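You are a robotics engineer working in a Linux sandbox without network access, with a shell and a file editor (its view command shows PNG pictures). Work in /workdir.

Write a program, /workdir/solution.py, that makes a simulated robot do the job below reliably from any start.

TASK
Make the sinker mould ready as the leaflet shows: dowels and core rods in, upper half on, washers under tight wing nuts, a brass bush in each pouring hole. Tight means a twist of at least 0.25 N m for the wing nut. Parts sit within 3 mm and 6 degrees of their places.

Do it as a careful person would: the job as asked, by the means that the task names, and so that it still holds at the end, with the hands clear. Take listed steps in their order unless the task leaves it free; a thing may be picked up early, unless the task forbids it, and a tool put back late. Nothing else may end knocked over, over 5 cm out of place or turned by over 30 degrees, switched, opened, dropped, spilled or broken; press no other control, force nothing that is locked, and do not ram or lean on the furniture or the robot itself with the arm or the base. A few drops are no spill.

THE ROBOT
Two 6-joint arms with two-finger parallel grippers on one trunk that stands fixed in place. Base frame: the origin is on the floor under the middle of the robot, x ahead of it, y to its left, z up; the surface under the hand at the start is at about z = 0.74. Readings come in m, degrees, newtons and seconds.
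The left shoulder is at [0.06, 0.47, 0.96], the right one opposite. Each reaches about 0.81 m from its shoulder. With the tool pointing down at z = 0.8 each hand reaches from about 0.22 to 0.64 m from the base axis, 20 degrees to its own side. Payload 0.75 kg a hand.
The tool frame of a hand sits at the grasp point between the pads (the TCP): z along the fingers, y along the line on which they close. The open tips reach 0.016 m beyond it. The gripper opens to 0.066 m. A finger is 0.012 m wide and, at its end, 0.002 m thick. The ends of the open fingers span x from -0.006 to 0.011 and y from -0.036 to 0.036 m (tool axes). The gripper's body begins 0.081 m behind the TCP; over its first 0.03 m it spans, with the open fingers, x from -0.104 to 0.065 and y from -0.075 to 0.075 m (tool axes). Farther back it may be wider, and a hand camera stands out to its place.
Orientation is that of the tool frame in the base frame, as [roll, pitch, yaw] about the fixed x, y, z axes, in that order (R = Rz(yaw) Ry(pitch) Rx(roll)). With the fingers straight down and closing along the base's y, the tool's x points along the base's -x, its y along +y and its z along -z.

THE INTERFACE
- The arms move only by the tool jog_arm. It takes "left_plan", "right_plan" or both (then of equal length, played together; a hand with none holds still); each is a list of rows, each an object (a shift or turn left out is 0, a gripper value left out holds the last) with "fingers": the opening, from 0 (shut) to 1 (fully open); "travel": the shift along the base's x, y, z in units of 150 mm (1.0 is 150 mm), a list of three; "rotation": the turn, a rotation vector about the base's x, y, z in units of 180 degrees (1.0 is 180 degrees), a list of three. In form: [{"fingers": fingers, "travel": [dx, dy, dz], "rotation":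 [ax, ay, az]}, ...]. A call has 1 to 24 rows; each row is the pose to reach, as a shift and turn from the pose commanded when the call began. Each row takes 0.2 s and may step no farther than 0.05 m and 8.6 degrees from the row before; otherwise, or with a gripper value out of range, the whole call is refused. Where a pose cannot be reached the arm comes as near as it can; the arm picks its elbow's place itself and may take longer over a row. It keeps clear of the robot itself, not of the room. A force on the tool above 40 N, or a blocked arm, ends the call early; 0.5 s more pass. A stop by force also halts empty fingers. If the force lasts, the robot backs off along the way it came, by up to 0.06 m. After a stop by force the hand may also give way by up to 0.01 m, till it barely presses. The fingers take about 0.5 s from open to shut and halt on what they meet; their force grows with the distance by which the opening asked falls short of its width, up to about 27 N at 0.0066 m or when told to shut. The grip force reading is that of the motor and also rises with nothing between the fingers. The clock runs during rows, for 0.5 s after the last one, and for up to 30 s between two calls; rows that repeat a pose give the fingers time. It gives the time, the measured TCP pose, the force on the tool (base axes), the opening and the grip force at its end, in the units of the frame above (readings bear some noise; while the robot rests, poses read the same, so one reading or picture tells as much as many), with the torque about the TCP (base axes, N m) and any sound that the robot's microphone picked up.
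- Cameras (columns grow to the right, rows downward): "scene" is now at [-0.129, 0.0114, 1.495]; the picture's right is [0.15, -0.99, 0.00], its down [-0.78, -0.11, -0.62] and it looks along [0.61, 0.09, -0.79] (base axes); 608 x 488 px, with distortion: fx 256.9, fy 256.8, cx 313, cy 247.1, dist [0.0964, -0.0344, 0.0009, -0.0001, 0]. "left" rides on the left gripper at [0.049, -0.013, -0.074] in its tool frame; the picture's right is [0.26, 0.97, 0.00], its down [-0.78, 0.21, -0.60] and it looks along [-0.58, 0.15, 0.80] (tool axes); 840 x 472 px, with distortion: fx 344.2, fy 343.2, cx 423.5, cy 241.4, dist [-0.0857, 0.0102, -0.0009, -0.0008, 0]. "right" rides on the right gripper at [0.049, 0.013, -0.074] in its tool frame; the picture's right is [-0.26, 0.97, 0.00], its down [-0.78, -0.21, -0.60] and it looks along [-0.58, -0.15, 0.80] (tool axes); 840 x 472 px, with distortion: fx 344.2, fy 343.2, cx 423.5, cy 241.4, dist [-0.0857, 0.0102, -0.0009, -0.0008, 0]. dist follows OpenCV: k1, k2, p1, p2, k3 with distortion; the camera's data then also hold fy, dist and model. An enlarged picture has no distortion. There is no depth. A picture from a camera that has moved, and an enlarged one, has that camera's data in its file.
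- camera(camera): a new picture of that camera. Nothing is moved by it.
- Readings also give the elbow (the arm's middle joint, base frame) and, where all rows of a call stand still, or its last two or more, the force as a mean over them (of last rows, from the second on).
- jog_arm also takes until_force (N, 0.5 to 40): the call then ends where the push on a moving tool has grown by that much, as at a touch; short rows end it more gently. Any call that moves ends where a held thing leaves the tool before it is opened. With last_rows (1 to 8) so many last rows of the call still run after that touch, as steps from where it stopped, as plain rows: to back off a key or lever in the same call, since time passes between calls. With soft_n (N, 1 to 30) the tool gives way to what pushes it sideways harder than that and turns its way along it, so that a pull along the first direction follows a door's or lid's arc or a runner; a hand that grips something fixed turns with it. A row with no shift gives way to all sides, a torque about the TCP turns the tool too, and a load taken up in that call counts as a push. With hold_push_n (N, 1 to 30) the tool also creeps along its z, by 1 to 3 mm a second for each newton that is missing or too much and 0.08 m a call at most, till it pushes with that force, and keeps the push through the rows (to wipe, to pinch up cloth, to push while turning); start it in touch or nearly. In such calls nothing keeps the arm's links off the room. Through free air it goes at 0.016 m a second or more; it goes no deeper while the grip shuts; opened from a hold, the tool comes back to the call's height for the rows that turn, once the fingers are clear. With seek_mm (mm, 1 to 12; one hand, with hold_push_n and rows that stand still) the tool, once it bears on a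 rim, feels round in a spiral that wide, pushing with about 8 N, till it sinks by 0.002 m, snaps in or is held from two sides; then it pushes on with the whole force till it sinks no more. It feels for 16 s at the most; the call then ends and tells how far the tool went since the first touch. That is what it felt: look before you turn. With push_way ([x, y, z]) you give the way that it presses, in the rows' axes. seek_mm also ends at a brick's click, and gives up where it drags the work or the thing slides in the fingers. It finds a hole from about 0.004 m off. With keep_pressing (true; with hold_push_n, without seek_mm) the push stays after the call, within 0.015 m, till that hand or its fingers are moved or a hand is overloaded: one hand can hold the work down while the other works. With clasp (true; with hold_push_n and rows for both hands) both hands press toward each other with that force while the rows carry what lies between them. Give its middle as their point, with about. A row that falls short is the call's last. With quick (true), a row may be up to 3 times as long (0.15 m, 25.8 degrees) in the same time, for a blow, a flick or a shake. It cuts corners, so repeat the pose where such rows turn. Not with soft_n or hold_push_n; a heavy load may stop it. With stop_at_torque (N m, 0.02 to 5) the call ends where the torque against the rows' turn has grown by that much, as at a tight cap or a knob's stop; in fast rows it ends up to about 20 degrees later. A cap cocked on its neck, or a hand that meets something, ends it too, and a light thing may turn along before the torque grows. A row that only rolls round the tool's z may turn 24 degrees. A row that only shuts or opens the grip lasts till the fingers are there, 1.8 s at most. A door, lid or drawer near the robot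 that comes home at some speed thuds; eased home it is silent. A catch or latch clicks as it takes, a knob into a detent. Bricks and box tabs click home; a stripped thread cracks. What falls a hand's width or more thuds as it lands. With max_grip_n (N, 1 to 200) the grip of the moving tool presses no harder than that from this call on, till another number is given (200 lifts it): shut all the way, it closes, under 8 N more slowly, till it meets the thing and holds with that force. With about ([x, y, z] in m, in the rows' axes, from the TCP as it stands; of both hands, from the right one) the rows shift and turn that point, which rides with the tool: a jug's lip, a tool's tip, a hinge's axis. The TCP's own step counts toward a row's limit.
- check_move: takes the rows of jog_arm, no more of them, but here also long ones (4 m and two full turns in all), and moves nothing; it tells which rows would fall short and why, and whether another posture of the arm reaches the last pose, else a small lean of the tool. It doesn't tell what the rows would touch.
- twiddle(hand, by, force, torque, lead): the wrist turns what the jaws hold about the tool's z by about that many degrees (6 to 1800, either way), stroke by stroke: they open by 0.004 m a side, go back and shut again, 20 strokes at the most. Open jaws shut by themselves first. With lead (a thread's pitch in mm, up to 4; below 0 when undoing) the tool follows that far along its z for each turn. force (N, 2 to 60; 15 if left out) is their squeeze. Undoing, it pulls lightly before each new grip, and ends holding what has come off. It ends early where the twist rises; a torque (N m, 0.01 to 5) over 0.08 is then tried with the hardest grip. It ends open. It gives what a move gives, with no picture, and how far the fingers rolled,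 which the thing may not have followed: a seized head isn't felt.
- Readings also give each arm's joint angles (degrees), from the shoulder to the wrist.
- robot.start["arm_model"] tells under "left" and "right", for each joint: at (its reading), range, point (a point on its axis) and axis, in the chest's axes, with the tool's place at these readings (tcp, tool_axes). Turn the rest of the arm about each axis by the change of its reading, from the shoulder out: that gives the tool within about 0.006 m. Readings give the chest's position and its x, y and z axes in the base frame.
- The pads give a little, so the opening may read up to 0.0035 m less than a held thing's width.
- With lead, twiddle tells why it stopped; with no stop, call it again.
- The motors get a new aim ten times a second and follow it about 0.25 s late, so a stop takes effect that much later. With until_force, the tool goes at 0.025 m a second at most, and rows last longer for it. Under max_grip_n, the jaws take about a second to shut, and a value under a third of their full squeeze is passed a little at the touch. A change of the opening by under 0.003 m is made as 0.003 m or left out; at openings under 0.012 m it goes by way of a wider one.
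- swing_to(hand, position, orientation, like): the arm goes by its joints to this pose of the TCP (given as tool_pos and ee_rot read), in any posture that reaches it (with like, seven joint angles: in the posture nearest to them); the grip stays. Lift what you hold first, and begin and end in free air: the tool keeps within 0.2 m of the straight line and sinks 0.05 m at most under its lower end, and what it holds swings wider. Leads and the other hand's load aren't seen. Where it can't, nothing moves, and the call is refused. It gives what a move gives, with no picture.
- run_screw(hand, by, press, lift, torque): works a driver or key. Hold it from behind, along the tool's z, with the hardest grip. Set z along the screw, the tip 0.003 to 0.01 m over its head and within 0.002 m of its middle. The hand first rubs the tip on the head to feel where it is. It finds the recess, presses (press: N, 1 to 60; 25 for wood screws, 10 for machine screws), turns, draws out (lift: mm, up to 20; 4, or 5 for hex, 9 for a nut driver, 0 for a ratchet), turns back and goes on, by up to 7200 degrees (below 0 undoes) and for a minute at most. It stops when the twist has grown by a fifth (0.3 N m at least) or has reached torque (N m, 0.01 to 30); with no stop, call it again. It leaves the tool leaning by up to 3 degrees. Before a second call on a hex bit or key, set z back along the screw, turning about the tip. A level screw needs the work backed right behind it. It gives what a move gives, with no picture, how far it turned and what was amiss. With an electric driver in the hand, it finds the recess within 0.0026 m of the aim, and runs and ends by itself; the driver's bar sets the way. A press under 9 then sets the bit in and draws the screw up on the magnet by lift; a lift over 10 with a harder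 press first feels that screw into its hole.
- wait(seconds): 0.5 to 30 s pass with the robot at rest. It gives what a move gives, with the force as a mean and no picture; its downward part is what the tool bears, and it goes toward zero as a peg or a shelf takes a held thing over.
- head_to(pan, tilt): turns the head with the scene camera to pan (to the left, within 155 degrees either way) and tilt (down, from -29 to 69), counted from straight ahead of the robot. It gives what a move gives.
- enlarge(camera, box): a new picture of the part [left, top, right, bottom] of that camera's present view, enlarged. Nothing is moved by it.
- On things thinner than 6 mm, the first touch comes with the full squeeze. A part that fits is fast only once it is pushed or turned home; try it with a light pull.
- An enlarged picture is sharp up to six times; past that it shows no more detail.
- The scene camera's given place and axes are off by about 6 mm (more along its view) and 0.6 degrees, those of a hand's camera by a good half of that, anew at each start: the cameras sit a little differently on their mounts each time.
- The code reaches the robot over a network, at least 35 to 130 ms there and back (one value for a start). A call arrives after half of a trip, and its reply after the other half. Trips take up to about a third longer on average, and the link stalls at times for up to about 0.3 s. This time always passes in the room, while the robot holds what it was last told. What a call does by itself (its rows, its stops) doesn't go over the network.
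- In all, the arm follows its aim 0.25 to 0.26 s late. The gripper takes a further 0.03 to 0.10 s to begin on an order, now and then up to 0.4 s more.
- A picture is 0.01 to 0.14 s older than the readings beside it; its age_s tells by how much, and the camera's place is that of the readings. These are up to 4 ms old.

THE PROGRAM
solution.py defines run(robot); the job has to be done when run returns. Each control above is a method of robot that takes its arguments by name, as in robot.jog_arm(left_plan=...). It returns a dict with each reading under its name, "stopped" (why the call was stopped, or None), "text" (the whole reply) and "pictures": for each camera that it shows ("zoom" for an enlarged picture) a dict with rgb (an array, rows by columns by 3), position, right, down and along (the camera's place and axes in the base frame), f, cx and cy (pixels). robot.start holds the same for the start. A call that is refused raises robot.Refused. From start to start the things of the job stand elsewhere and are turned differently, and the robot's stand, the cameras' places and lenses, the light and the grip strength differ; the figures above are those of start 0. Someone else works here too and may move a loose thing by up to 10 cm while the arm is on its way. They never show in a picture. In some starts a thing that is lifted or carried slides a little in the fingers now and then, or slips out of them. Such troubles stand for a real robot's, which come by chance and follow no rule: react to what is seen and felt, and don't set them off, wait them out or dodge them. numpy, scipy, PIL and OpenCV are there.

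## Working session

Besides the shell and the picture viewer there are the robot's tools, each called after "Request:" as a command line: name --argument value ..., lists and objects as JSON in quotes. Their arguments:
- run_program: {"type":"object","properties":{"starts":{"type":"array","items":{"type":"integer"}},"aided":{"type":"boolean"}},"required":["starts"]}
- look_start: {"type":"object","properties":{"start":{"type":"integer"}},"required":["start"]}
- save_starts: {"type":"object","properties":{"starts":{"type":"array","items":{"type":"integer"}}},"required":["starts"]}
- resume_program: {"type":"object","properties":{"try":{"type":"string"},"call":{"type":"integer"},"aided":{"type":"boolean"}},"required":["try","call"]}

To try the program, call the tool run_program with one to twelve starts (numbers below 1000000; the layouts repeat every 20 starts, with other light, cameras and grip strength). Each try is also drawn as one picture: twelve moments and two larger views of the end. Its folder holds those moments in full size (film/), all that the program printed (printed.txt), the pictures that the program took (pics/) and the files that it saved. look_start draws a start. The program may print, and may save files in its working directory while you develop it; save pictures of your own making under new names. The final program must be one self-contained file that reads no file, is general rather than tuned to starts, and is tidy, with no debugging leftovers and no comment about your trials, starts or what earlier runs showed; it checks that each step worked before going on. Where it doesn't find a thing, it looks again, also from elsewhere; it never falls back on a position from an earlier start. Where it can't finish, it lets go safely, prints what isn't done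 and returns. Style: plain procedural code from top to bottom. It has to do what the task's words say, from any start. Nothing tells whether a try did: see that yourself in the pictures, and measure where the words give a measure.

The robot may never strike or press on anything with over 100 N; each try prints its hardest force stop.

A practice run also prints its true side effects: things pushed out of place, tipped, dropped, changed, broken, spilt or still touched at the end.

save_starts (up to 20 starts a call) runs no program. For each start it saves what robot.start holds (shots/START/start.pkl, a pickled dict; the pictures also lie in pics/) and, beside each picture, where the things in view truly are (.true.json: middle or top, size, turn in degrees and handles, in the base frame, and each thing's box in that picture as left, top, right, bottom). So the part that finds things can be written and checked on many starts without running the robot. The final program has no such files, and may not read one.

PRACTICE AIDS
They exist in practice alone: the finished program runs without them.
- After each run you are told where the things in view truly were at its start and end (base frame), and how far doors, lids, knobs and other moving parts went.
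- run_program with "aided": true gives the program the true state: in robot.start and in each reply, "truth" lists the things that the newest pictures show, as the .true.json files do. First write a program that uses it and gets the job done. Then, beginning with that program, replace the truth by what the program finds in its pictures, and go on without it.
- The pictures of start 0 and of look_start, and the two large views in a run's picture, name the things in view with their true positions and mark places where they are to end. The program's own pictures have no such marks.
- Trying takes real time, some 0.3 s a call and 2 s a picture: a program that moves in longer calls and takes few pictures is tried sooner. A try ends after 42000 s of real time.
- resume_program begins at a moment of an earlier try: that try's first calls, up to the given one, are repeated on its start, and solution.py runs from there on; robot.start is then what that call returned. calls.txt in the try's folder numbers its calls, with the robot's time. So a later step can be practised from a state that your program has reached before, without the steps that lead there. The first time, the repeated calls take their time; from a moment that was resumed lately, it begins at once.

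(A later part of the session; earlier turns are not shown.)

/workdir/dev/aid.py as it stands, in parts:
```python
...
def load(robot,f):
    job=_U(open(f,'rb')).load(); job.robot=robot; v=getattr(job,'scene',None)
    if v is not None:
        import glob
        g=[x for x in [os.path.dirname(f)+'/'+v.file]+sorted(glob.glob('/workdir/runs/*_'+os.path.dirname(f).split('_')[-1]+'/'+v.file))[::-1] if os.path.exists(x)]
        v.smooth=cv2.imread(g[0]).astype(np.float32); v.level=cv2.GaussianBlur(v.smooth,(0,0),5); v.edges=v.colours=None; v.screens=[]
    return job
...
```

```bash
cd /workdir; cat src/p8_handle.py; cat dev/e8.py dev/aid.py dev/trace.py dev/mk.sh dev/e6.py dev/logwrap.py dev/o.sh
```

```text
# ---------------------------------------------------------------- picking up and putting down

UPPER_MASS = 0.5
# How far above its seat a part first meets the mould, and the points of the part that meet it (millimetres).
ENTRY = dict(dowel=15, rod=3.5, upper=28, washer=12, nut=8, bush=7.6)
LEADS = dict(dowel=[(0, 0, -15)], rod=[(0, 0, -10), (0, 0, 37)], upper=[(x, 0, -8) for x in STUD_X],
             washer=[(0, 0, -2)], nut=[(0, 0, -10)], bush=[(0, 0, -11)])
# How far a part that has been let into its seat may be from it.
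SEAT_PLAY = {kind: doubt(np.array([0.4, 1.2 if kind == "rod" else 0.4, 2.5]), 0.5) for kind in PARTS}
# The wrist's strokes on a wing nut: the fingers go some way before they meet the wings.
WING_PLAY = 43 * DEG
STROKE, STROKE_END = np.pi + WING_PLAY, 160 * DEG
ROUND_HUB, CLEAR_OF_WINGS = 22 * MM, 58 * MM


def opening_for(room, T, width):
    """The widest opening for which the finger tips have room at T."""
    spaces = np.array([tip_room(room.tips, T[None], width, play)[0] for play in PLAYS])
    return width + PLAYS[np.argmax(spaces > min(spaces.max(), 0) - MM)]


def grip_pose(job, move):
    """The tool's pose for a move's grip, with the finger tips just clear of the ground, and the opening to come with."""
    room, T = room_of(job, move.thing), move.thing.T @ move.turn @ move.grip.T
    opening = opening_for(room, T, move.grip.width)
    space = tip_room(room.plain.ravel(), T[None], move.grip.width, opening - move.grip.width)[0]
    return lifted(job, move.hand, T, np.clip(0.7 * MM - space, 0, LEEWAY)), opening


def come_down(job, hand, T, point):
    """Lowers a point of the tool the last centimetre, making up for what the first steps missed."""
    extra = np.zeros(3)
    for height in (11, 7, 3, 0, 0, 0):
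        goal = lifted(job, hand, T, height * MM)
        creep(job, hand, pose(extra) @ goal, point)
        off = apply(tool_of(job, hand), point) - apply(goal, point)
        if not height and off[2] < 0.6 * MM:
            break
        extra -= off * ([0.4, 0.4, 0] if height else [0, 0, 0.8])


def is_gripping(arm):
    return arm.opening > arm.asked + 0.7 * MM


def check_loose(job, hand, thing):
    if not follow_up(job, look(job, hand, thing), thing, (0.7, 1.5), (3, 6)):
        thing.sure = False
        raise Trouble(f"the {thing.kind} is not where it was")
    if thing.kind == "nut":
        settle(job, thing)


def check_held(job, hand, view=None):
    thing = job.arms[hand].held
    if not follow_up(job, view or look(job, hand), thing, (0.4, 1.5), (2.5, 9)):
        raise Trouble(f"the {thing.kind} is not seen in the hand")


def pick_up(job, move, route):
    """Takes a part in the hand; gives the move, which is chosen anew if a closer look speaks against it."""
    thing = move.thing
    for _ in range(3):
        T, opening = grip_pose(job, move)
        travel(job, move.hand, lifted(job, move.hand, T, 0.05), opening)
        check_loose(job, move.hand, thing)
        costs = grip_costs(job, room_of(job, thing), [thing.T], move.turn[None], [move.grip])[0]
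        if costs[0, HANDS.index(move.hand), 0] < move.effort + 2:
            break
        move = best_move(job, thing, route)
        if move.cost == np.inf:
            raise Trouble(f"no grip for the {thing.kind}")
    else:
        raise Trouble(f"no steady grip for the {thing.kind}")
    hand, arm = move.hand, job.arms[move.hand]
    glide(job, hand, lifted(job, hand, grip_pose(job, move)[0], 0.016), rest=1)
    check_loose(job, hand, thing)
    T, opening = grip_pose(job, move)
    set_jaws(job, hand, opening)
    come_down(job, hand, T, TIP)
    set_jaws(job, hand, 0)
    if not (is_gripping(arm) and -4.5 * MM < arm.opening - move.grip.width < 3 * MM):
        set_jaws(job, hand, opening)
        glide(job, hand, lifted(job, hand, T, 0.04))
        thing.sure = False
        raise Trouble(f"the fingers missed the {thing.kind}")
    meant = inverse(move.grip.T)
    held = nudge(meant, gap(inverse(tool_of(job, hand)) @ thing.T @ move.turn, meant) * [1, 0, 1, 0, 1, 0])
    believe(job, thing, held, doubt(0.8, 8 if thing.kind == "nut" else 2.5), hand)
    arm.held, arm.width, arm.load, thing.seat = thing, move.grip.width, UPPER_MASS * (thing.kind == "upper"), None
    glide(job, hand, lifted(job, hand, T, 0.045), 7 * MM, rest=1)
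    check_held(job, hand)
    return move


def let_go(job, hand, rest, spread):
    """Opens the hand, draws it up and looks how the part has come to rest, which should be at the pose rest."""
    arm = job.arms[hand]
    thing, T = arm.held, tool_of(job, hand)
    opening = opening_for(room_of(job), T, arm.width)
    believe(job, thing, rest, spread)
    arm.held, arm.load, thing.sure = None, 0, False
    if thing.kind == "upper":
        follow(job, hand, [arm.q])
    set_jaws(job, hand, opening)
    if is_rolled(T):
        T = pose(T[:3, 2] * [-0.026, -0.026, -0.002]) @ T
        glide(job, hand, T, 7 * MM, rest=1)
    glide(job, hand, lifted(job, hand, T, 0.04), 7 * MM, rest=1)
    thing.sure = bool(follow_up(job, look(job, hand, thing), thing, (0.1, 1), (3, 10)))


def set_down(job, hand, goal, rest):
    """Lets a held part go at the pose goal, from which it falls into the pose rest."""
    thing = job.arms[hand].held
    travel(job, hand, lifted(job, hand, goal @ inverse(thing.T), 0.04))
    glide(job, hand, lifted(job, hand, goal @ inverse(thing.T), 0.018), rest=1)
    check_held(job, hand)
    come_down(job, hand, raised(goal, -0.5 * MM) @ inverse(thing.T), thing.T[:3, 3])
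    let_go(job, hand, nudge(rest, np.r_[gap(place_of(job, thing), goal)[:2], 0, 0, 0, 0]), doubt(0.8, 2))


def misfit(job, thing, seat):
    """How far each leading point of a part is from where it belongs."""
    leads = np.array(LEADS[thing.kind]) * MM
    return apply(place_of(job, thing), leads) - apply(job.base.T @ seat, leads)


def hold_over(job, hand, seat, height):
    """Holds a part some millimetres over a seat."""
    thing = job.arms[hand].held
    lead = apply(thing.T, np.mean(LEADS[thing.kind], 0) * MM)
    creep(job, hand, raised(job.base.T @ seat, height * MM) @ inverse(thing.T), lead)


def check_both(job, hand):
    """Finds a held part and the mould in one picture; the upper half hides the mould from the hand's own camera."""
    thing, view = job.arms[hand].held, look(job, hand, job.base)
    check_held(job, hand, view)
    if thing.kind == "upper":
        view = glance(job, job.base.T[:3, 3] + 0.04 * EZ)
    if not follow_up(job, view, job.base, (0.3, 0.1), (2.5, 1.5)):
        raise Trouble("the mould is not where it was")
    if thing.kind == "upper":
        sight(job, view, thing)


def line_up(job, hand, seat, extra):
    """Brings a held part just over where it enters a seat; extra gathers what the aim has to lead by."""
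    thing = job.arms[hand].held
    height = ENTRY[thing.kind] + 2.5
    for tries in range(8):
        for more in (6, 3, 0):
            hold_over(job, hand, pose(extra) @ seat, height + more)
        if not tries:
            check_both(job, hand)
        off = misfit(job, thing, seat) @ job.base.T[:3, :3] - height * MM * EZ
        if np.linalg.norm(off[:, :2], axis=1).max() < (0.4 + 0.07 * tries) * MM:
            break
        extra -= off.mean(0) * (0.6 if tries else 0.3)


def insert(job, hand, seat):
    """Lowers a held part into its seat, with a new aim each time that it lands on the rim."""
    thing, extra = job.arms[hand].held, np.zeros(3)
    entry = ENTRY[thing.kind]
    travel(job, hand, lifted(job, hand, job.base.T @ seat @ inverse(thing.T), (entry + 25) * MM))
    check_both(job, hand)
    glide(job, hand, raised(job.base.T @ seat, (entry + 6) * MM) @ inverse(thing.T), 6 * MM)
    for tries in range(8):
        aim = pose(np.r_[job.dice.normal(size=2), 0] * 0.12 * tries * MM) @ seat
        line_up(job, hand, aim, extra)
        for depth in (1, 4, 7):
            hold_over(job, hand, pose(extra) @ aim, entry - depth)
            height = misfit(job, thing, seat)[:, 2].max() / MM
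            if height < entry - 3 or height > entry - depth + 4:
                break
        if thing.kind == "upper":
            check_both(job, hand)
        if thing.kind == "nut" or misfit(job, thing, seat)[:, 2].max() < max(entry - 2.5, 1.5) * MM:
            break
    else:
        raise Trouble(f"the {thing.kind} does not go in")
    for height in [] if thing.kind in ("nut", "washer") else [*range(int(entry) - 10, 0, -5), -1, -4, -7]:
        if misfit(job, thing, seat)[:, 2].mean() < 0.8 * MM:
            break
        hold_over(job, hand, pose(extra) @ aim, height)


def on_stud(job, hand, nut, seat):
    """Looks at a nut on its stud and gives its height over the seat."""
    local, view = inverse(job.base.T @ seat) @ nut.T, look(job, hand, job.base)
    if not follow_up(job, view, job.base, (0.2, 0.1), (2.5, 1.5)):
        raise Trouble("the mould is not where it was")
    for height, angle, least in ((0.6, 8, 0.6), (2, 45, 0)):
        spread = doubt(np.array([0.1, 0.1, height]), np.array([0.3, 0.3, angle]))
        believe(job, nut, job.base.T @ seat @ pose(local[2, 3] * EZ) @ spin(2, yaw_of(local)), spread)
        found = sight(job, view, nut, least=least)
        if found and found.good:
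            return nut.T[2, 3] - (job.base.T @ seat)[2, 3]
    raise Trouble("the nut is not on its stud")


def straddle(job, hand, nut, seat):
    """Sets the open hand on the stud's axis, square to the wings and with a stroke ahead of it."""
    arm = job.arms[hand]
    for _ in range(4):
        T = job.base.T @ seat @ spin(2, yaw_of(inverse(job.base.T) @ nut.T)) @ DOWN @ pose(4 * MM * EZ - TIP * EZ)
        roll = readings_for(job, hand, T)[0][5]
        wanted = (roll - STROKE_END + STROKE + 20 * DEG) % np.pi + STROKE_END - STROKE - 20 * DEG
        if abs(wanted - arm.q[5]) > 15 * DEG:
            swing(job, hand, np.r_[arm.aim[:5], wanted])
        off = apply(tool_of(job, hand), TIP * EZ) - apply(T, TIP * EZ)
        if np.linalg.norm(off * [1, 1, 0.5]) < 1.5 * MM:
            break
        creep(job, hand, T @ spin(2, wanted - roll), TIP * EZ)


def twist(job, hand, end, step, torque):
    """Rolls the wrist clockwise up to the angle end, step by step; tells whether it met the torque on the way."""
    arm = job.arms[hand]
    while arm.aim[5] < end - DEG:
        axis, angles = chain(hand, arm.aim)[0][:3, 2], np.arange(step, min(end - arm.aim[5] + step / 2, 3), step)[:24]
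        if not len(angles):
            break
        reply = job.robot.jog_arm(**{hand + "_plan": [dict(rotation=list(axis * a / np.pi)) for a in angles]},
                                  stop_at_torque=torque)
        note_readings(job, reply)
        arm.aim = arm.aim + angles[-1] * np.eye(6)[5]
        if reply["stopped"]:
            arm.aim[5] = arm.q[5]
            return True
    return False


def screw_on(job, hand, seat):
    """Starts a held nut on its stud, runs it down by its wings between loose fingers and tightens it."""
    arm = job.arms[hand]
    nut = arm.held
    roll = readings_for(job, hand, job.base.T @ seat @ inverse(nut.T))[0][5]
    insert(job, hand, seat @ spin(2, roll + STROKE_END))
    twist(job, hand, STROKE_END, 8 * DEG, 0.4)
    believe(job, nut, job.base.T @ seat @ pose(7 * MM * EZ) @ spin(2, yaw_of(inverse(job.base.T) @ place_of(job, nut))), doubt(1, 1))
    arm.held, nut.sure = None, False
    set_jaws(job, hand, CLEAR_OF_WINGS)
    creep(job, hand, tool_of(job, hand))
    on_stud(job, hand, nut, seat)
    for _ in range(24):
        straddle(job, hand, nut, seat)
        height = on_stud(job, hand, nut, seat)
        straddle(job, hand, nut, seat)
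        set_jaws(job, hand, ROUND_HUB)
        hard = twist(job, hand, STROKE_END, (8 if height > 2.5 * MM else 3) * DEG, 0.3)
        nut.T = pose(nut.T[:3, 3]) @ spin(2, yaw_of(tool_of(job, hand)) + WING_PLAY)
        if hard:
            break
        set_jaws(job, hand, CLEAR_OF_WINGS)
    return hard


def is_seated(job, thing, seat):
    goal = job.base.T @ seat
    askew = angle_between(thing.T[:3, 2], goal[:3, 2])
    return np.linalg.norm(thing.T[:3, 3] - goal[:3, 3]) < 2.5 * MM and askew < 5 * DEG


def compliance(hand, q):
    T, points, axes = chain(hand, q)
    J = np.cross(axes, T[:3, 3] - points).T
    return J / STIFFNESS @ J.T


def drag(job, stroke):
    """Takes the base by one end, eases its weight and draws it along a stroke, pulling as hard as it takes."""
    hand, arm, base = stroke.hand, job.arms[stroke.hand], job.base
    travel(job, hand, lifted(job, hand, base.T @ stroke.grip, 0.06), FULL_OPENING)
    check_loose(job, hand, base)
    glide(job, hand, lifted(job, hand, base.T @ stroke.grip, 0.025), rest=1)
    glide(job, hand, base.T @ stroke.grip, 6 * MM, rest=1)
    set_jaws(job, hand, 0)
    first = tool_of(job, hand)
    held, shown = inverse(first) @ base.T, base.T
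    end = np.array([stroke.end * DRAG_X, BLOCK_Y * MM, 17 * MM])
    goal = on_base(stroke.states[-1], *end[:2])
    pull = 4 * unit(goal - apply(base.T, end)[:2])
    for _ in range(len(stroke.states) + 8):
        T = tool_of(job, hand)
        step = goal - apply(T, TIP)[:2]
        if np.linalg.norm(step) < 6 * MM or arm.opening < 0.045:
            break
        step *= min(1, 0.012 / np.linalg.norm(step))
        wanted = pose(np.r_[apply(T, TIP)[:2] + step, apply(first, TIP)[2]]) @ spin(2, yaw_of(T @ held) - yaw_of(shown))
        q, reach = readings_for(job, hand, wanted @ pose(R=first[:3, :3]) @ pose(-TIP))
        if reach > LONGEST_REACH:
            break
        aim = q + yielding(hand, q, 0, np.r_[pull, 8]) + np.sign(q - arm.q) * FRICTION_LAG * [1, 1, 1, 0, 0, 0]
        send(job, hand, [(aim + arm.aim) / 2, aim, aim])
        short = step - (apply(tool_of(job, hand), TIP) - apply(T, TIP))[:2]
        pull = pull + 0.8 * np.linalg.solve(compliance(hand, q)[:2, :2], short)
        pull *= min(1, 28 / np.linalg.norm(pull))
    for _ in range(2):
        send(job, hand, [arm.q + yielding(hand, arm.q, 0)] * 2)
    T = tool_of(job, hand)
    believe(job, base, pose([*(T @ held)[:2, 3], TABLE]) @ spin(2, yaw_of(T @ held)), doubt(0.01, 0.01))
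    set_jaws(job, hand, FULL_OPENING)
    glide(job, hand, lifted(job, hand, T, 0.07), rest=1)
    if not follow_up(job, look(job, hand, base), base, (7, 3.5), (14, 7)):
        raise Trouble("the base is not where it was drawn")
def tn(job,hand):
    r=[e[2] for e in job.robot._log if 'left_tool_pos' in e[2]][-1]; arm=job.arms[hand]; T=tool_of(job,hand)
    seat=min(SEATS['nut'],key=lambda s:np.linalg.norm((job.base.T@s-T)[:3,3])); g=(job.base.T@seat)[:3,3]
    t=sorted([t for t in r.get('truth',[]) if t['name']=='wing nut'],key=lambda t:np.linalg.norm(t['centre']-g))[:1]
    P(job,'  q6 %.1f lag %.2f'%(arm.q[5]/DEG,(arm.aim[5]-arm.q[5])/DEG),'Mz',r[hand+'_moment'][2],'F',arm.force,'o',r[hand+'_opening'],'axis',mm(apply(inverse(job.base.T@seat)@T,TIP*EZ)),[(x['centre'],x['yaw'],x['tilt']) for x in t],r['stopped'] or '')
@wrap('twist')
def _(old,job,hand,*a): tn(job,hand); r=old(job,hand,*a); tn(job,hand); return r
@wrap('on_stud')
def _(old,job,hand,nut,seat):
    y=yaw_of(nut.T); r=old(job,hand,nut,seat); P(job,'on stud %.1f yaw %.0f (%.0f)'%(r/MM,yaw_of(nut.T)/DEG,y/DEG)); return r
@wrap('screw_on')
def _(old,job,hand,seat):
    old(job,hand,seat); arm=job.arms[hand]; flush(job); save(job,f'c{_n(job)}')
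    for k in range(6): swing(job,hand,arm.aim+np.eye(6)[5]*1.0*DEG*(1+(k==0))); tn(job,hand)
    for k in range(6):
        r=job.robot.jog_arm(**{hand+'_plan':[dict(rotation=[0,0,i*3/180]) for i in range(1,25)]},stop_at_torque=.12); note_readings(job,r); tn(job,hand)
        if r['stopped']: break
    swing(job,hand,np.r_[arm.aim[:5],arm.q[5]])
    for k in range(8): swing(job,hand,arm.aim-np.eye(6)[5]*1.5*DEG); tn(job,hand)
    raise Trouble('enough')
def run(robot):
    job=load(robot,'/workdir/runs/030_start55/c26.pkl')
    for t in job.things:
        if t.seat is not None and t.T is not None: t.seat=inverse(job.base.T)@t.T
    try: fit_kind(job,'nut')
    finally: flush(job); save(job,f'c{_n(job)}')

# ---- practice helpers
np.set_printoptions(precision=2,suppress=True,linewidth=200)
import pickle,time,os
U6=np.repeat([1e3,1/DEG],3)
NAMES={'sinker mould base':'base','core rod':'rod','brass sprue bush':'bush','upper mould half':'upper','steel dowel':'dowel','thick washer':'washer','wing nut':'nut'}
def ori(p,yaw=0,tilt=0): return pose(p)@spin(2,yaw*DEG)@spin(1,tilt*DEG)@DOWN
class _P(pickle.Pickler):
    def persistent_id(s,o): return 'R' if o is Record else None
class _U(pickle.Unpickler):
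    def persistent_load(s,i): return Record
def _n(job): return getattr(job.robot,'_n',0)
def save(job,name):
    r,v=job.robot,getattr(job,'scene',None); job.robot=None
    if v is not None:
        if not hasattr(v,'file'): v.file=f'scene{getattr(r,"_n",0)}.jpg'; cv2.imwrite(v.file,v.smooth.astype(np.uint8),[1,97]); v.dir=os.getcwd()
        job.scene=Record(**{k:x for k,x in vars(v).items() if k not in('smooth','level','edges','colours')})
    _P(open(name+'.pkl','wb')).dump(job); job.robot,job.scene=r,v
def load(robot,f):
    job=_U(open(f,'rb')).load(); job.robot=robot; v=getattr(job,'scene',None)
    if v is not None:
        import glob
        g=[x for x in [os.path.dirname(f)+'/'+v.file]+sorted(glob.glob('/workdir/runs/*_'+os.path.dirname(f).split('_')[-1]+'/'+v.file))[::-1] if os.path.exists(x)]
        v.smooth=cv2.imread(g[0]).astype(np.float32); v.level=cv2.GaussianBlur(v.smooth,(0,0),5); v.edges=v.colours=None; v.screens=[]
    return job
def overlay(job,view,name):
    aim_view(job,view); im=(255*(view.smooth/255)**.7).astype(np.uint8)
    for th in known(job)+(fingers_of(job,view.camera) if view.camera!='scene' else []):
        for u,v in outline(view,FORMS[th.kind],place_of(job,th),blockers_for(job,view,th))[2]: cv2.circle(im,(int(u*16),int(v*16)),8,(255,0,255),-1,cv2.LINE_AA,4)
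    cv2.imwrite(name+'.jpg',im[...,::-1])

# ---- tracing
PEND=[]; TRUTH=[]
def flush(job):
    while PEND: v,n=PEND.pop(); overlay(job,v,f'v{n}')
def wrap(name):
    def deco(f):
        old=globals()[name]; globals()[name]=lambda *a,**k: f(old,*a,**k)
    return deco
def P(job,*a): print(f'[{_n(job)}]',*a)
def mm(v): return np.round(np.asarray(v)*1e3,1).tolist()
def terr(job,th):
    L=job.robot._log; T=place_of(job,th); tr=next((e[2]['truth'] for e in L[::-1] if 'truth' in e[2]),[])
    c=[(np.array(t['centre'])-(th.kind in('base','mould'))*.03*EZ,t['tilt']) for t in tr if NAMES.get(t['name'])==th.kind.replace('mould','base')]
    if not c: return ''
    p,tilt=min(c,key=lambda x:np.linalg.norm(x[0]-T[:3,3]))
    return f'err{mm(T[:3,3]-p)} tilt {angle_between(T[:3,2],EZ)/DEG:.0f}/{tilt:.0f}'
@wrap('hand_view')
def _(old,job,hand):
    flush(job); v=old(job,hand); PEND.append((v,_n(job))); return v
@wrap('glance')
def _(old,job,p):
    flush(job); v=old(job,p); PEND.append((v,_n(job))); return v
@wrap('send')
def _(old,job,*a,**k): flush(job); return old(job,*a,**k)
@wrap('swing')
def _(old,job,*a,**k): flush(job); return old(job,*a,**k)
@wrap('follow_up')
def _(old,job,view,th,*a):
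    T0=th.T; f=old(job,view,th,*a)
    P(job,'  see',th.kind,'held' if th.hand else '',f'{f.support:.2f} w{f.weight:.0f}' if f else 'NOT SEEN',np.round(gap(th.T,T0)*U6,1).tolist(),terr(job,th)); return f
@wrap('inspect')
def _(old,job,th):
    T0=th.T; old(job,th); P(job,'inspect',th.kind,th.sure,mm(th.T[:3,3]) if th.T is not None else None,terr(job,th) if th.T is not None else '')
@wrap('pick_up')
def _(old,job,m,route):
    P(job,'PICK',m.thing.kind,mm(m.thing.T[:3,3]),'up',m.thing.T[2,:3].round(2).tolist(),m.hand,'grip',[g is m.grip for g in GRIPS[m.thing.kind]].index(True),f'cost {m.cost:.1f}/{m.effort:.1f}')
    return old(job,m,route)
@wrap('set_jaws')
def _(old,job,hand,o): old(job,hand,o); P(job,'  jaws',round(o*1e3,1),'->',round(job.arms[hand].opening*1e3,1),'N',job.robot._log[-1][2][hand+'_finger_force'])
@wrap('misfit')
def _(old,job,th,goal):
    r=old(job,th,goal); P(job,'  misfit',mm(r),'F',job.arms[th.hand].force if th.hand else ''); return r
@wrap('set_down')
def _(old,job,hand,goal,rest): P(job,'SET DOWN',mm(goal[:3,3]),goal[2,:3].round(1),'q',(readings_for(job,hand,goal@inverse(job.arms[hand].held.T))[0]/DEG).round()); return old(job,hand,goal,rest)
@wrap('insert')
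def _(old,job,hand,seat): P(job,'INSERT',mm(seat[:3,3])); return old(job,hand,seat)
@wrap('is_seated')
def _(old,job,th,seat):
    r=old(job,th,seat); P(job,'SEATED',th.kind,r,np.round(gap(inverse(job.base.T)@th.T,seat)*U6,1)[:3].tolist()); return r
@wrap('move_part')
def _(old,job,*a):
    flush(job); save(job,f'c{_n(job)}'); return old(job,*a)
@wrap('drag')
def _(old,job,s):
    flush(job); save(job,f'c{_n(job)}'); P(job,'DRAG',s.hand,s.end,len(s.states),'tool z',s.grip[:3,2].round(2),'to',s.states[-1]*[1e3,1e3,1/DEG]); old(job,s)
    P(job,'  base at',mm(job.base.T[:2,3]),round(yaw_of(job.base.T)/DEG,1))
cd /workdir; if [ "$1" = e0 ]; then cat src/p[1-9]_*.py dev/aid.py > solution.py; else cat src/p[1-9]_*.py dev/aid.py dev/trace.py dev/$1.py dev/logwrap.py > solution.py; fi; python3 dev/undef.py
def run(robot):
    job=new_job(robot)
    for h in HANDS: swing(job,h,joints_for(h,PARKED[h])[0]); job.arms[h].parked=True; job.arms[h].bias=np.zeros(6)
    v=job.scene=scene_view(job); job.front=front_edge(job,v); discover(job,v); chart_clutter(job,v)
    calibrate(job); chart_clutter(job,v)
    for i,th in enumerate(sorted(known(job,*PARTS),key=lambda t:t.T[1,3])):
        try: inspect(job,th)
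        except Trouble as e: print(th.kind,e); continue
    try:
        bring_mould_near(job)
        for kind in ('dowel','rod','upper','washer'): fit_kind(job,kind)
    finally: flush(job); save(job,f'c{_n(job)}')

class _Logged:
    def __init__(s, robot):
        s._r = robot; s.start = robot.start; s.Refused = robot.Refused; s._log = []; s._n = 0
        s._add('start', {}, robot.start)
    def _add(s, n, k, r):
        d = {a: b for a, b in r.items() if a != 'pictures'}
        d['pictures'] = {c: {a: b for a, b in p.items() if a != 'rgb'} for c, p in r.get('pictures', {}).items()}
        s._log.append((n, k, d))
    def note(s, **k): s._log.append(('note', k, {}))
    def __getattr__(s, n):
        def f(**k):
            r = getattr(s._r, n)(**k); s._n += 1; s._add(n, k, r); return r
        return f
_run = run
def run(robot):
    import pickle, sys, traceback, contextlib
    w = _Logged(robot)
    with open('out.txt', 'w', buffering=1) as f, contextlib.redirect_stdout(f):
        try: _run(w)
        except Exception: traceback.print_exc(file=f)
        finally: pickle.dump(w._log, open('log.pkl', 'wb'))
grep -v "^  File\|^    \|^Trace" /workdir/runs/$1/out.txt | cut -c1-${2:-150}
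```

```bash
cd /workdir; bash dev/mk.sh e8; ls runs/030_start55 | head -50; tail -3 runs/030_start55/calls.txt
```

```text
c0.pkl
c26.pkl
c79.pkl
c94.pkl
calls.txt
film
film.png
log.pkl
out.txt
pics
printed.txt
solution.py
v13.jpg
v16.jpg
v2.jpg
v26.jpg
v31.jpg
v33.jpg
v4.jpg
v42.jpg
v45.jpg
v50.jpg
v82.jpg
v87.jpg
v92.jpg
523 750.5 s enlarge
524 752.2 s jog_arm
525 757.5 s jog_arm
```

Request:
resume_program --try "030_start55" --call 457 --aided true

```text
start 55: the program ran to its end; ended at 882 s after 123 calls; force stops 0; side effects: none; picture: runs/031_start55/film.png
truly, at the start (base frame, m): sinker mould base middle [0.398, 0.07, 0.77], turned 95.0 degrees; core rod middle [0.366, 0.441, 0.758], turned -163.0 degrees; brass sprue bush middle [0.462, 0.439, 0.763], turned 139.0 degrees; core rod middle [0.477, 0.533, 0.751], turned -5.0 degrees; brass sprue bush middle [0.573, 0.482, 0.751], turned 88.0 degrees; core rod middle [0.389, 0.37, 0.758], turned -91.0 degrees; brass sprue bush middle [0.499, 0.369, 0.765], turned -91.0 degrees; core rod middle [0.388, 0.324, 0.758], turned -91.0 degrees; brass sprue bush middle [0.412, 0.416, 0.763], turned -3.0 degrees; core rod middle [0.388, 0.278, 0.758], turned -91.0 degrees; brass sprue bush middle [0.411, 0.453, 0.763], turned -179.0 degrees; upper mould half middle [0.501, -0.226, 0.76], turned -87.0 degrees; steel dowel middle [0.347, -0.311, 0.767], turned -63.0 degrees; thick washer middle [0.367, -0.142, 0.761], turned -87.0 degrees; steel dowel middle [0.444, -0.19, 0.767], turned 66.0 degrees; thick washer middle [0.37, -0.202, 0.761], turned -87.0 degrees
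truly, at the end (base frame, m): sinker mould base middle [0.362, 0.048, 0.77], turned 110.0 degrees; core rod middle [0.383, -0.017, 0.772], turned 110.0 degrees; brass sprue bush middle [0.462, 0.439, 0.763], turned 139.0 degrees; core rod middle [0.335, 0.11, 0.772], turned 110.0 degrees; brass sprue bush middle [0.573, 0.482, 0.751], turned 88.0 degrees; core rod middle [0.347, 0.078, 0.772], turned 110.0 degrees; core rod middle [0.371, 0.015, 0.772], turned 110.0 degrees; brass sprue bush middle [0.412, 0.416, 0.763], turned -3.0 degrees; core rod middle [0.359, 0.046, 0.772], turned 110.0 degrees; brass sprue bush middle [0.411, 0.453, 0.763], turned -179.0 degrees; upper mould half middle [0.346, 0.041, 0.78], turned 110.0 degrees; steel dowel middle [0.363, -0.047, 0.772], turned 47.0 degrees; thick washer middle [0.382, -0.058, 0.791], turned -88.0 degrees; steel dowel middle [0.3, 0.12, 0.772], turned 167.0 degrees; thick washer middle [0.309, 0.141, 0.79], turned 142.0 degrees; wing nut middle [0.308, 0.141, 0.803], turned 105.0 degrees
```

```bash
cd /workdir; bash dev/o.sh 031_start55 200 | grep -v "see base\|see mould"
```

```text
[0] PICK nut [364.2, -0.3, 797.4] up [-0.03, 0.02, 1.0] left grip 0 cost 0.8/0.4
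[5]   see nut  0.77 w192 [-1.2, -0.5, 0.6, 0.2, -1.7, 1.6] 
[7]   see nut  0.74 w193 [-0.1, -0.1, 0.1, 0.5, -0.2, 0.4] 
[8]   jaws 25.3 -> 25.8 N 0.0
[14]   jaws 0.0 -> 14.8 N 32.2
[16]   see nut held 0.74 w170 [-0.5, 0.1, -0.3, 1.8, 1.2, 0.3] err[1.7, 4.4, 0.0] tilt 3/2
[16] INSERT [106.0, 18.0, 62.0]
[19]   see nut held 0.75 w160 [0.1, 0.0, 0.0, 0.4, 0.9, 0.0] err[0.8, 4.1, 0.6] tilt 1/2
[24]   see nut held 0.75 w160 [0.1, 0.0, 0.0, -0.1, 0.7, -0.0] err[0.1, 3.8, -0.5] tilt 1/2
[24]   misfit [[-0.0, -1.1, 10.7]] F [ 4.5 -5.8  0.2]
[27]   misfit [[-0.1, -0.4, 11.3]] F [ 3.9 -4.7  1.1]
[28]   misfit [[-0.2, -0.8, 7.9]] F [ 5.9 -5.9  6.1]
[29]   misfit [[-0.2, -1.0, 7.8]] F [ 4.8 -3.8  9.4]
[30]   misfit [[-0.6, -0.8, 7.4]] F [-11.4  12.1  13.4]
[30]   q6 -160.9 lag -0.02 Mz 0.03 F [-11.4  12.1  13.4] o 0.0139 axis [1.2, 0.8, 0.3] [([0.308, 0.141, 0.81], -51.0, 0)] 
[32]   q6 158.7 lag 0.34 Mz -0.04 F [-4.7  4.8  7. ] o 0.0139 axis [0.9, 0.6, -3.3] [([0.308, 0.141, 0.809], -10.0, 0)] 
[33]   jaws 58.0 -> 57.5 N 0.1
[35] on stud 7.3 yaw 170 (147)
[37] on stud 6.8 yaw 170 (170)
[38]   jaws 22.0 -> 21.6 N 0.0
[38]   q6 -44.3 lag -0.16 Mz 0.08 F [-1.   1.7 -1.1] o 0.0216 axis [-0.5, -0.5, -3.8] [([0.308, 0.141, 0.809], -11.0, 0)] 
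[40]   q6 162.8 lag 0.71 Mz 0.08 F [ 2.4 -1.3  0.1] o 0.0217 axis [-0.5, -1.1, -3.6] [([0.308, 0.141, 0.808], 179.0, 0)] 
[41]   jaws 58.0 -> 57.7 N 0.1
[44] on stud 6.2 yaw -0 (6)
[45]   jaws 22.0 -> 21.7 N 0.1
[45]   q6 -61.2 lag -0.02 Mz -0.02 F [ 7.  -8.3 -3.1] o 0.0217 axis [-0.2, -0.0, -4.6] [([0.308, 0.141, 0.808], 179.0, 0)] 
[47]   q6 162.5 lag 0.29 Mz 0.01 F [ 4.5 -4.9 -3.2] o 0.0218 axis [0.8, 0.5, -3.9] [([0.308, 0.141, 0.808], 3.0, 0)] 
[48]   jaws 58.0 -> 58.0 N 0.0
[50] on stud 5.6 yaw 4 (5)
[51]   jaws 22.0 -> 21.8 N 0.0
[51]   q6 -60.3 lag 0.02 Mz -0.04 F [ 0.   1.1 -3.3] o 0.0218 axis [0.7, 0.4, -3.3] [([0.308, 0.141, 0.808], 3.0, 0)] 
[53]   q6 163.1 lag 0.57 Mz 0.07 F [ 3.5 -3.  -1.6] o 0.0221 axis [0.8, 0.9, -2.2] [([0.308, 0.141, 0.807], -178.0, 0)] 
[54]   jaws 58.0 -> 58.0 N 0.0
[57] on stud 5.0 yaw 3 (5)
[58]   jaws 22.0 -> 22.0 N 0.1
[58]   q6 -59.7 lag -0.08 Mz -0.08 F [ 0.8 -1.7 -0.1] o 0.022 axis [-0.4, 0.5, -4.0] [([0.308, 0.141, 0.807], -178.0, 0)] 
[60]   q6 155.5 lag 0.80 Mz 0.14 F [-1.6  2.4  0.4] o 0.0223 axis [1.7, 1.8, -5.4] [([0.308, 0.141, 0.806], 15.0, 0)] 
[61]   jaws 58.0 -> 58.2 N 0.0
[63] on stud 4.6 yaw 16 (13)
[64]   jaws 22.0 -> 22.3 N 0.0
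[64]   q6 -67.4 lag -0.27 Mz -0.05 F [-1.5  0.3 -1. ] o 0.0223 axis [0.7, 1.1, -5.1] [([0.308, 0.141, 0.806], 16.0, 0)] 
[66]   q6 155.8 lag 0.54 Mz 0.13 F [ 0.1  0.3 -1. ] o 0.0216 axis [2.1, 1.1, -5.0] [([0.308, 0.141, 0.806], -166.0, 0)] 
[67]   jaws 58.0 -> 58.5 N 0.1
[70] on stud 4.0 yaw 15 (12)
[72]   jaws 22.0 -> 21.6 N 0.1
[72]   q6 -69.7 lag 0.13 Mz -0.02 F [ 1.8 -4.2  0.1] o 0.0216 axis [1.4, 1.3, -4.2] [([0.308, 0.141, 0.806], -166.0, 0)] 
[74]   q6 161.8 lag 0.62 Mz 0.04 F [ 3.  -2.3 -1.8] o 0.0216 axis [2.7, -0.1, -4.5] [([0.308, 0.141, 0.805], 6.0, 0)] 
[75]   jaws 58.0 -> 57.5 N 0.0
[78] on stud 3.2 yaw 7 (7)
[79]   jaws 22.0 -> 21.6 N 0.1
[79]   q6 -61.6 lag 0.03 Mz -0.06 F [-4.7  5.1 -1.7] o 0.0216 axis [-2.4, -0.5, -2.7] [([0.308, 0.141, 0.805], 6.0, 0)] 
[81]   q6 162.1 lag 0.27 Mz 0.07 F [-3.5  5.  -0.8] o 0.0218 axis [-1.8, 0.3, -2.5] [([0.308, 0.141, 0.804], 175.0, 0)] 
[82]   jaws 58.0 -> 57.7 N 0.1
[86] on stud 2.5 yaw -4 (6)
[87]   jaws 22.0 -> 21.7 N 0.0
[87]   q6 -61.1 lag 0.39 Mz 0.08 F [ 2.3 -2.2 -1.5] o 0.0217 axis [0.3, 0.6, -4.8] [([0.308, 0.141, 0.804], 175.0, 0)] 
[91]   q6 161.0 lag 0.31 Mz 0.05 F [ 4.5 -3.5  0.1] o 0.0218 axis [2.4, -0.2, -5.1] [([0.308, 0.141, 0.804], 10.0, 0)] 
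[92]   jaws 58.0 -> 57.8 N 0.0
[95] on stud 1.9 yaw 10 (7)
[96]   jaws 22.0 -> 21.8 N 0.2
[96]   q6 -62.0 lag -0.42 Mz -0.01 F [-4.4  5.9 -2.7] o 0.0218 axis [-2.6, -0.7, -3.1] [([0.308, 0.141, 0.804], 10.0, 0)] 
[100]   q6 159.2 lag 0.39 Mz 0.07 F [-1.7  3.  -0.7] o 0.022 axis [-2.8, 0.1, -2.9] [([0.308, 0.141, 0.803], 176.0, 0)] 
[101]   jaws 58.0 -> 58.0 N 0.0
[104] on stud 1.4 yaw -4 (9)
[105]   jaws 22.0 -> 22.0 N 0.1
[105]   q6 -63.6 lag -0.04 Mz 0.0 F [ 4.2 -6.8 -0.2] o 0.022 axis [0.4, 0.8, -4.9] [([0.308, 0.141, 0.803], 176.0, 0)] 
[107]   q6 61.5 lag 0.00 Mz 0.11 F [-1.2  0.3 -0.3] o 0.0228 axis [1.8, 2.7, -5.0] [([0.308, 0.141, 0.803], 112.0, 0)] stopped in row 19 (left hand): the torque grew by the amount asked; the commanded
[108]   q6 61.6 lag 1.90 Mz 0.36 F [-0.1 -2.2  0.4] o 0.0227 axis [1.9, 2.7, -5.1] [([0.308, 0.141, 0.803], 112.0, 0)] 
[109]   q6 62.7 lag 1.79 Mz 0.49 F [-3.6  1.8  0.4] o 0.0232 axis [2.3, 2.7, -4.9] [([0.308, 0.141, 0.803], 112.0, 0)] 
[110]   q6 63.7 lag 1.79 Mz 0.53 F [ 2.2 -4.9  3.7] o 0.0232 axis [2.1, 2.7, -4.9] [([0.308, 0.141, 0.803], 111.0, 0)] 
[111]   q6 64.6 lag 1.87 Mz 0.51 F [ 2.4 -5.   3.4] o 0.0234 axis [2.2, 2.6, -4.9] [([0.308, 0.141, 0.803], 111.0, 0)] 
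[112]   q6 64.9 lag 2.57 Mz 0.62 F [-1.7 -0.6 -0.4] o 0.0234 axis [2.2, 2.6, -4.8] [([0.308, 0.141, 0.803], 110.0, 0)] 
[113]   q6 66.6 lag 1.85 Mz 0.5 F [-2.3 -0.9  1. ] o 0.0235 axis [2.3, 2.5, -4.8] [([0.308, 0.141, 0.803], 109.0, 0)] 
[114]   q6 55.8 lag 12.69 Mz 0.01 F [ 2.9 -3.6  0.3] o 0.0216 axis [2.0, 0.1, -6.8] [([0.308, 0.141, 0.803], 105.0, 0)] stopped in row 4 (left hand): the held thing left the tool; the commanded pose i
[116]   q6 54.7 lag -0.39 Mz -0.03 F [-4.7  5.1 -1.7] o 0.0216 axis [5.1, 1.6, -6.0] [([0.308, 0.141, 0.803], 105.0, 0)] 
[117]   q6 53.5 lag -0.65 Mz -0.11 F [-1.1  0.8 -0.3] o 0.0216 axis [4.4, 2.0, -6.1] [([0.308, 0.141, 0.803], 105.0, 0)] 
[118]   q6 51.4 lag -0.06 Mz 0.02 F [-0.8  2.3 -0.3] o 0.0216 axis [4.5, 0.6, -5.9] [([0.308, 0.141, 0.803], 105.0, 0)] 
[119]   q6 50.1 lag -0.33 Mz -0.1 F [-3.2  4.9 -0.7] o 0.0216 axis [4.6, 0.9, -5.8] [([0.308, 0.141, 0.803], 105.0, 0)] 
[120]   q6 48.4 lag -0.10 Mz -0.04 F [-2.7  4.  -0.9] o 0.0216 axis [4.6, 0.9, -5.7] [([0.308, 0.141, 0.803], 105.0, 0)] 
[121]   q6 47.7 lag -0.88 Mz -0.1 F [1.3 0.4 0.7] o 0.0216 axis [4.1, 2.2, -5.8] [([0.308, 0.141, 0.803], 105.0, 0)] 
[122]   q6 45.3 lag 0.03 Mz 0.0 F [ 0.  -0.1 -1.2] o 0.0216 axis [4.3, 1.1, -5.4] [([0.308, 0.141, 0.803], 105.0, 0)] 
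[123]   q6 44.0 lag -0.18 Mz -0.06 F [-3.8  4.7 -1.2] o 0.0216 axis [4.6, 1.2, -5.3] [([0.308, 0.141, 0.803], 105.0, 0)] 
<run_path>.Trouble: enough
```

```bash
cd /workdir; python3 - <<'E'
import pickle
L=pickle.load(open('runs/031_start55/log.pkl','rb'))
for i,(n,k,d) in enumerate(L):
    if i>=100 or i%15==0:
        tr=d.get('truth',[])
        b=[(t['centre'],t['yaw']) for t in tr if 'base' in t['name']]
        nut=[t for t in tr if 'nut' in t['name']]
        print(i,n,d.get('time'),b,[(t['centre'],t['yaw']) for t in nut],d.get('left_moment'),d.get('left_finger_force'),d.get('left_joint angles'))
print(L[107][2]['text'][:900]); print(L[114][2]['text'][:900]); print([t for t in L[114][2]['truth'] if 'nut' in t['name']])
E
cat runs/031_start55/printed.txt | head; ls runs/031_start55
```

```text
0 start 647.1 [([0.362, 0.048, 0.77], 111.0)] [] [-0.03, 0.01, 0.01] 0.1 [-0.1, -33.0, 0.0, 121.9, 0.3, 91.2, 0.0]
15 jog_arm 671.2 [([0.362, 0.048, 0.77], 111.0)] [] [-0.25, -0.09, -0.05] 32.5 [56.5, 48.1, 0.0, 53.8, 4.6, 76.4, -48.2]
30 swing_to 689.1 [([0.362, 0.048, 0.77], 110.0)] [([0.308, 0.141, 0.81], -51.0), ([0.436, -0.228, 0.751], -87.0)] [-0.13, -0.15, 0.03] 32.9 [51.3, 25.7, 0.0, 102.0, 5.9, 54.7, 160.8]
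45 jog_arm 719.9 [([0.362, 0.048, 0.77], 110.0)] [([0.308, 0.141, 0.808], 179.0), ([0.436, -0.228, 0.751], -87.0)] [0.22, 0.15, -0.02] 0.1 [51.5, 24.1, 0.0, 106.0, 5.3, 48.1, 61.1]
60 jog_arm 754.4 [([0.362, 0.048, 0.77], 110.0)] [([0.308, 0.141, 0.806], 15.0), ([0.436, -0.228, 0.751], -87.0)] [-0.22, -0.12, 0.14] 0.9 [51.6, 23.4, 0.0, 107.3, 5.5, 46.9, -155.4]
75 jog_arm 784.1 [([0.362, 0.048, 0.77], 110.0)] [([0.308, 0.141, 0.805], 6.0), ([0.436, -0.228, 0.751], -87.0)] [-0.02, -0.11, -0.02] 0.0 [51.3, 23.3, 0.0, 107.3, 5.7, 46.9, -162.5]
90 jog_arm 822.3 [([0.362, 0.048, 0.77], 110.0)] [([0.308, 0.141, 0.804], 15.0), ([0.436, -0.228, 0.751], -87.0)] [0.15, 0.06, 0.04] 1.2 [51.3, 23.2, 0.0, 107.6, 5.6, 46.4, -154.9]
100 jog_arm 848.6 [([0.362, 0.048, 0.77], 110.0)] [([0.308, 0.141, 0.803], 176.0), ([0.436, -0.228, 0.751], -87.0)] [0.12, 0.11, 0.07] 0.9 [51.6, 23.2, 0.0, 107.1, 5.4, 45.9, -159.2]
101 jog_arm 849.6 [([0.362, 0.048, 0.77], 110.0)] [([0.308, 0.141, 0.803], 176.0), ([0.436, -0.228, 0.751], -87.0)] [0.21, 0.08, -0.01] 0.0 [51.6, 23.2, 0.0, 107.1, 5.5, 45.9, -159.7]
102 swing_to 853.3 [([0.362, 0.048, 0.77], 110.0)] [([0.308, 0.141, 0.803], 176.0), ([0.436, -0.228, 0.751], -87.0)] [-0.13, -0.05, 0.03] 0.1 [51.7, 23.1, 0.0, 107.0, 5.1, 45.9, 64.0]
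103 swing_to 854.2 [([0.362, 0.048, 0.77], 110.0)] [([0.308, 0.141, 0.803], 176.0), ([0.436, -0.228, 0.751], -87.0)] [-0.12, -0.2, -0.03] 0.1 [51.7, 23.2, 0.0, 107.5, 5.4, 45.9, 63.7]
104 enlarge None [([0.362, 0.048, 0.77], 110.0)] [([0.308, 0.141, 0.803], 176.0), ([0.436, -0.228, 0.751], -87.0)] None None None
105 jog_arm 855.7 [([0.362, 0.048, 0.77], 110.0)] [([0.308, 0.141, 0.803], 176.0), ([0.436, -0.228, 0.751], -87.0)] [0.12, 0.03, 0.0] 0.1 [51.6, 23.1, 0.0, 107.7, 5.6, 45.9, 63.4]
106 jog_arm 861.1 [([0.362, 0.048, 0.77], 110.0)] [([0.308, 0.141, 0.803], 161.0), ([0.436, -0.228, 0.751], -87.0)] [0.0, -0.03, 0.06] 0.5 [51.6, 23.1, 0.0, 107.8, 5.9, 46.1, -8.3]
107 jog_arm 866.3 [([0.362, 0.048, 0.77], 110.0)] [([0.308, 0.141, 0.803], 112.0), ([0.436, -0.228, 0.751], -87.0)] [-0.15, -0.19, 0.11] 4.9 [51.5, 23.1, 0.0, 107.8, 6.2, 46.1, -61.5]
108 swing_to 867.1 [([0.362, 0.048, 0.77], 110.0)] [([0.308, 0.141, 0.803], 112.0), ([0.436, -0.228, 0.751], -87.0)] [-0.02, 0.09, 0.36] 5.4 [51.6, 23.1, 0.0, 107.8, 5.8, 46.1, -61.5]
109 swing_to 868.0 [([0.362, 0.048, 0.77], 110.0)] [([0.308, 0.141, 0.803], 112.0), ([0.436, -0.228, 0.751], -87.0)] [-0.28, -0.14, 0.49] 6.8 [51.5, 23.1, 0.0, 107.8, 6.0, 46.2, -62.7]
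110 swing_to 869.0 [([0.362, 0.048, 0.77], 110.0)] [([0.308, 0.141, 0.803], 111.0), ([0.436, -0.228, 0.751], -87.0)] [0.2, 0.28, 0.53] 6.8 [51.5, 23.1, 0.0, 107.8, 6.0, 46.2, -63.6]
111 swing_to 869.8 [([0.362, 0.048, 0.77], 110.0)] [([0.308, 0.141, 0.803], 111.0), ([0.436, -0.228, 0.751], -87.0)] [0.24, 0.25, 0.51] 6.9 [51.5, 23.1, 0.0, 107.8, 6.0, 46.1, -64.5]
112 swing_to 870.7 [([0.362, 0.048, 0.77], 110.0)] [([0.308, 0.141, 0.803], 110.0), ([0.436, -0.228, 0.751], -87.0)] [-0.19, 0.04, 0.62] 6.5 [51.6, 23.1, 0.0, 107.8, 5.8, 46.1, -64.9]
113 swing_to 871.6 [([0.362, 0.048, 0.77], 110.0)] [([0.308, 0.141, 0.803], 109.0), ([0.436, -0.228, 0.751], -87.0)] [-0.11, -0.1, 0.5] 6.9 [51.5, 23.1, 0.0, 107.8, 6.1, 46.1, -66.7]
114 jog_arm 873.5 [([0.362, 0.048, 0.77], 110.0)] [([0.308, 0.141, 0.803], 105.0), ([0.436, -0.228, 0.751], -87.0)] [0.17, 0.21, 0.01] 0.1 [51.8, 23.0, 0.0, 108.3, 4.4, 44.9, -55.8]
115 swing_to 874.4 [([0.362, 0.048, 0.77], 110.0)] [([0.308, 0.141, 0.803], 105.0), ([0.436, -0.228, 0.751], -87.0)] [-0.16, -0.24, -0.01] 0.3 [51.5, 23.0, 0.0, 108.3, 5.4, 45.8, -55.9]
116 swing_to 875.3 [([0.362, 0.048, 0.77], 110.0)] [([0.308, 0.141, 0.803], 105.0), ([0.436, -0.228, 0.751], -87.0)] [-0.18, -0.27, -0.03] 0.0 [51.5, 23.0, 0.0, 108.2, 5.4, 46.2, -54.7]
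117 swing_to 876.1 [([0.362, 0.048, 0.77], 110.0)] [([0.308, 0.141, 0.803], 105.0), ([0.436, -0.228, 0.751], -87.0)] [-0.06, -0.14, -0.11] 0.1 [51.4, 23.0, 0.0, 108.1, 5.8, 46.1, -53.4]
118 swing_to 877.0 [([0.362, 0.048, 0.77], 110.0)] [([0.308, 0.141, 0.803], 105.0), ([0.436, -0.228, 0.751], -87.0)] [0.0, 0.09, 0.02] 0.0 [51.4, 23.0, 0.0, 108.1, 5.3, 46.1, -51.4]
119 swing_to 878.0 [([0.362, 0.048, 0.77], 110.0)] [([0.308, 0.141, 0.803], 105.0), ([0.436, -0.228, 0.751], -87.0)] [-0.17, -0.23, -0.1] 0.0 [51.5, 23.0, 0.0, 108.1, 5.3, 46.2, -50.1]
120 swing_to 878.9 [([0.362, 0.048, 0.77], 110.0)] [([0.308, 0.141, 0.803], 105.0), ([0.436, -0.228, 0.751], -87.0)] [-0.13, -0.17, -0.04] 0.1 [51.5, 23.0, 0.0, 108.0, 5.3, 46.2, -48.4]
121 swing_to 879.8 [([0.362, 0.048, 0.77], 110.0)] [([0.308, 0.141, 0.803], 105.0), ([0.436, -0.228, 0.751], -87.0)] [0.21, 0.13, -0.1] 0.0 [51.5, 23.0, 0.0, 108.0, 5.8, 46.2, -47.6]
122 swing_to 880.6 [([0.362, 0.048, 0.77], 110.0)] [([0.308, 0.141, 0.803], 105.0), ([0.436, -0.228, 0.751], -87.0)] [0.08, 0.13, 0.0] 0.1 [51.5, 23.0, 0.0, 108.0, 5.4, 46.2, -45.2]
123 swing_to 881.5 [([0.362, 0.048, 0.77], 110.0)] [([0.308, 0.141, 0.803], 105.0), ([0.436, -0.228, 0.751], -87.0)] [-0.18, -0.26, -0.06] 0.1 [51.5, 23.0, 0.0, 108.0, 5.4, 46.3, -44.0]
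time: 866.3
left_tool_pos: [0.3034, 0.1392, 0.8175]
left_ee_rot: [179.7, 5.5, 71.2]
left_wrist_force: [-1.2, 0.3, -0.3]
left_moment: [-0.15, -0.19, 0.11]
left_opening: 0.0228
left_finger_force: 4.9
left_joint angles: [51.5, 23.1, 0.0, 107.8, 6.2, 46.1, -61.5]
left_elbow: [0.1669, 0.3349, 1.2131]
right_tool_pos: [0.2474, -0.4696, 1.0504]
right_ee_rot: [-179.9, 0.1, 179.8]
right_wrist_force: [-0.8, 0.0, -0.7]
right_moment: [0.03, -0.01, -0.03]
right_opening: 0.0167
right_finger_force: 0.0
right_joint angles: [0.2, -32.9, 0.0, 121.7, -0.1, 91.1, 0.4]
right_elbow: [-0.0532, -0.4701, 1.2439]
left joints allow a turn about the tool's z of: [110.0, -230.0]
chest position: [-0.0001, 0.0002, 0.9601]
chest axes: [[1.0, 0.0, 0.0], [0.0, 1.0, 0.0], [0.0, 0.0, 1.0]]
head pan, tilt: [-0.1, 51.9]
stopped in row 19 (left hand): the torque grew by the amount asked; the commanded pose is now the measured 
time: 873.5
left_tool_pos: [0.3052, 0.1405, 0.8155]
left_ee_rot: [178.9, 4.8, 75.4]
left_wrist_force: [2.9, -3.6, 0.3]
left_moment: [0.17, 0.21, 0.01]
left_opening: 0.0216
left_finger_force: 0.1
left_joint angles: [51.8, 23.0, 0.0, 108.3, 4.4, 44.9, -55.8]
left_elbow: [0.1669, 0.3349, 1.2131]
right_tool_pos: [0.2474, -0.4696, 1.0504]
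right_ee_rot: [-179.9, 0.1, 179.8]
right_wrist_force: [-0.4, -0.6, 0.4]
right_moment: [0.02, 0.0, 0.0]
right_opening: 0.0167
right_finger_force: 0.1
right_joint angles: [0.2, -32.9, 0.0, 121.7, -0.1, 91.1, 0.4]
right_elbow: [-0.0532, -0.4701, 1.2439]
left joints allow a turn about the tool's z of: [120.0, -230.0]
chest position: [-0.0001, 0.0002, 0.9601]
chest axes: [[1.0, 0.0, 0.0], [0.0, 1.0, 0.0], [0.0, 0.0, 1.0]]
head pan, tilt: [-0.1, 51.9]
stopped in row 4 (left hand): the held thing left the tool; the commanded pose is now the measured one
[{'name': 'wing nut', 'centre': [0.308, 0.141, 0.803], 'size': [0.038, 0.016, 0.02], 'yaw': 105.0, 'tilt': 0, 'foot_top_z': [0.793, 0.813]}, {'name': 'mould nut board', 'centre': [0.436, -0.228, 0.751], 'size': [0.26, 0.22, 0.023], 'yaw': -87.0, 'tilt': 0, 'foot_top_z': [0.74, 0.763]}]
c0.pkl
c107.pkl
c123.pkl
calls.txt
film
film.png
log.pkl
out.txt
pics
printed.txt
solution.py
v104.jpg
v16.jpg
v19.jpg
v24.jpg
v35.jpg
v37.jpg
v44.jpg
v5.jpg
v50.jpg
v57.jpg
v63.jpg
v7.jpg
v70.jpg
v78.jpg
v86.jpg
v95.jpg
```

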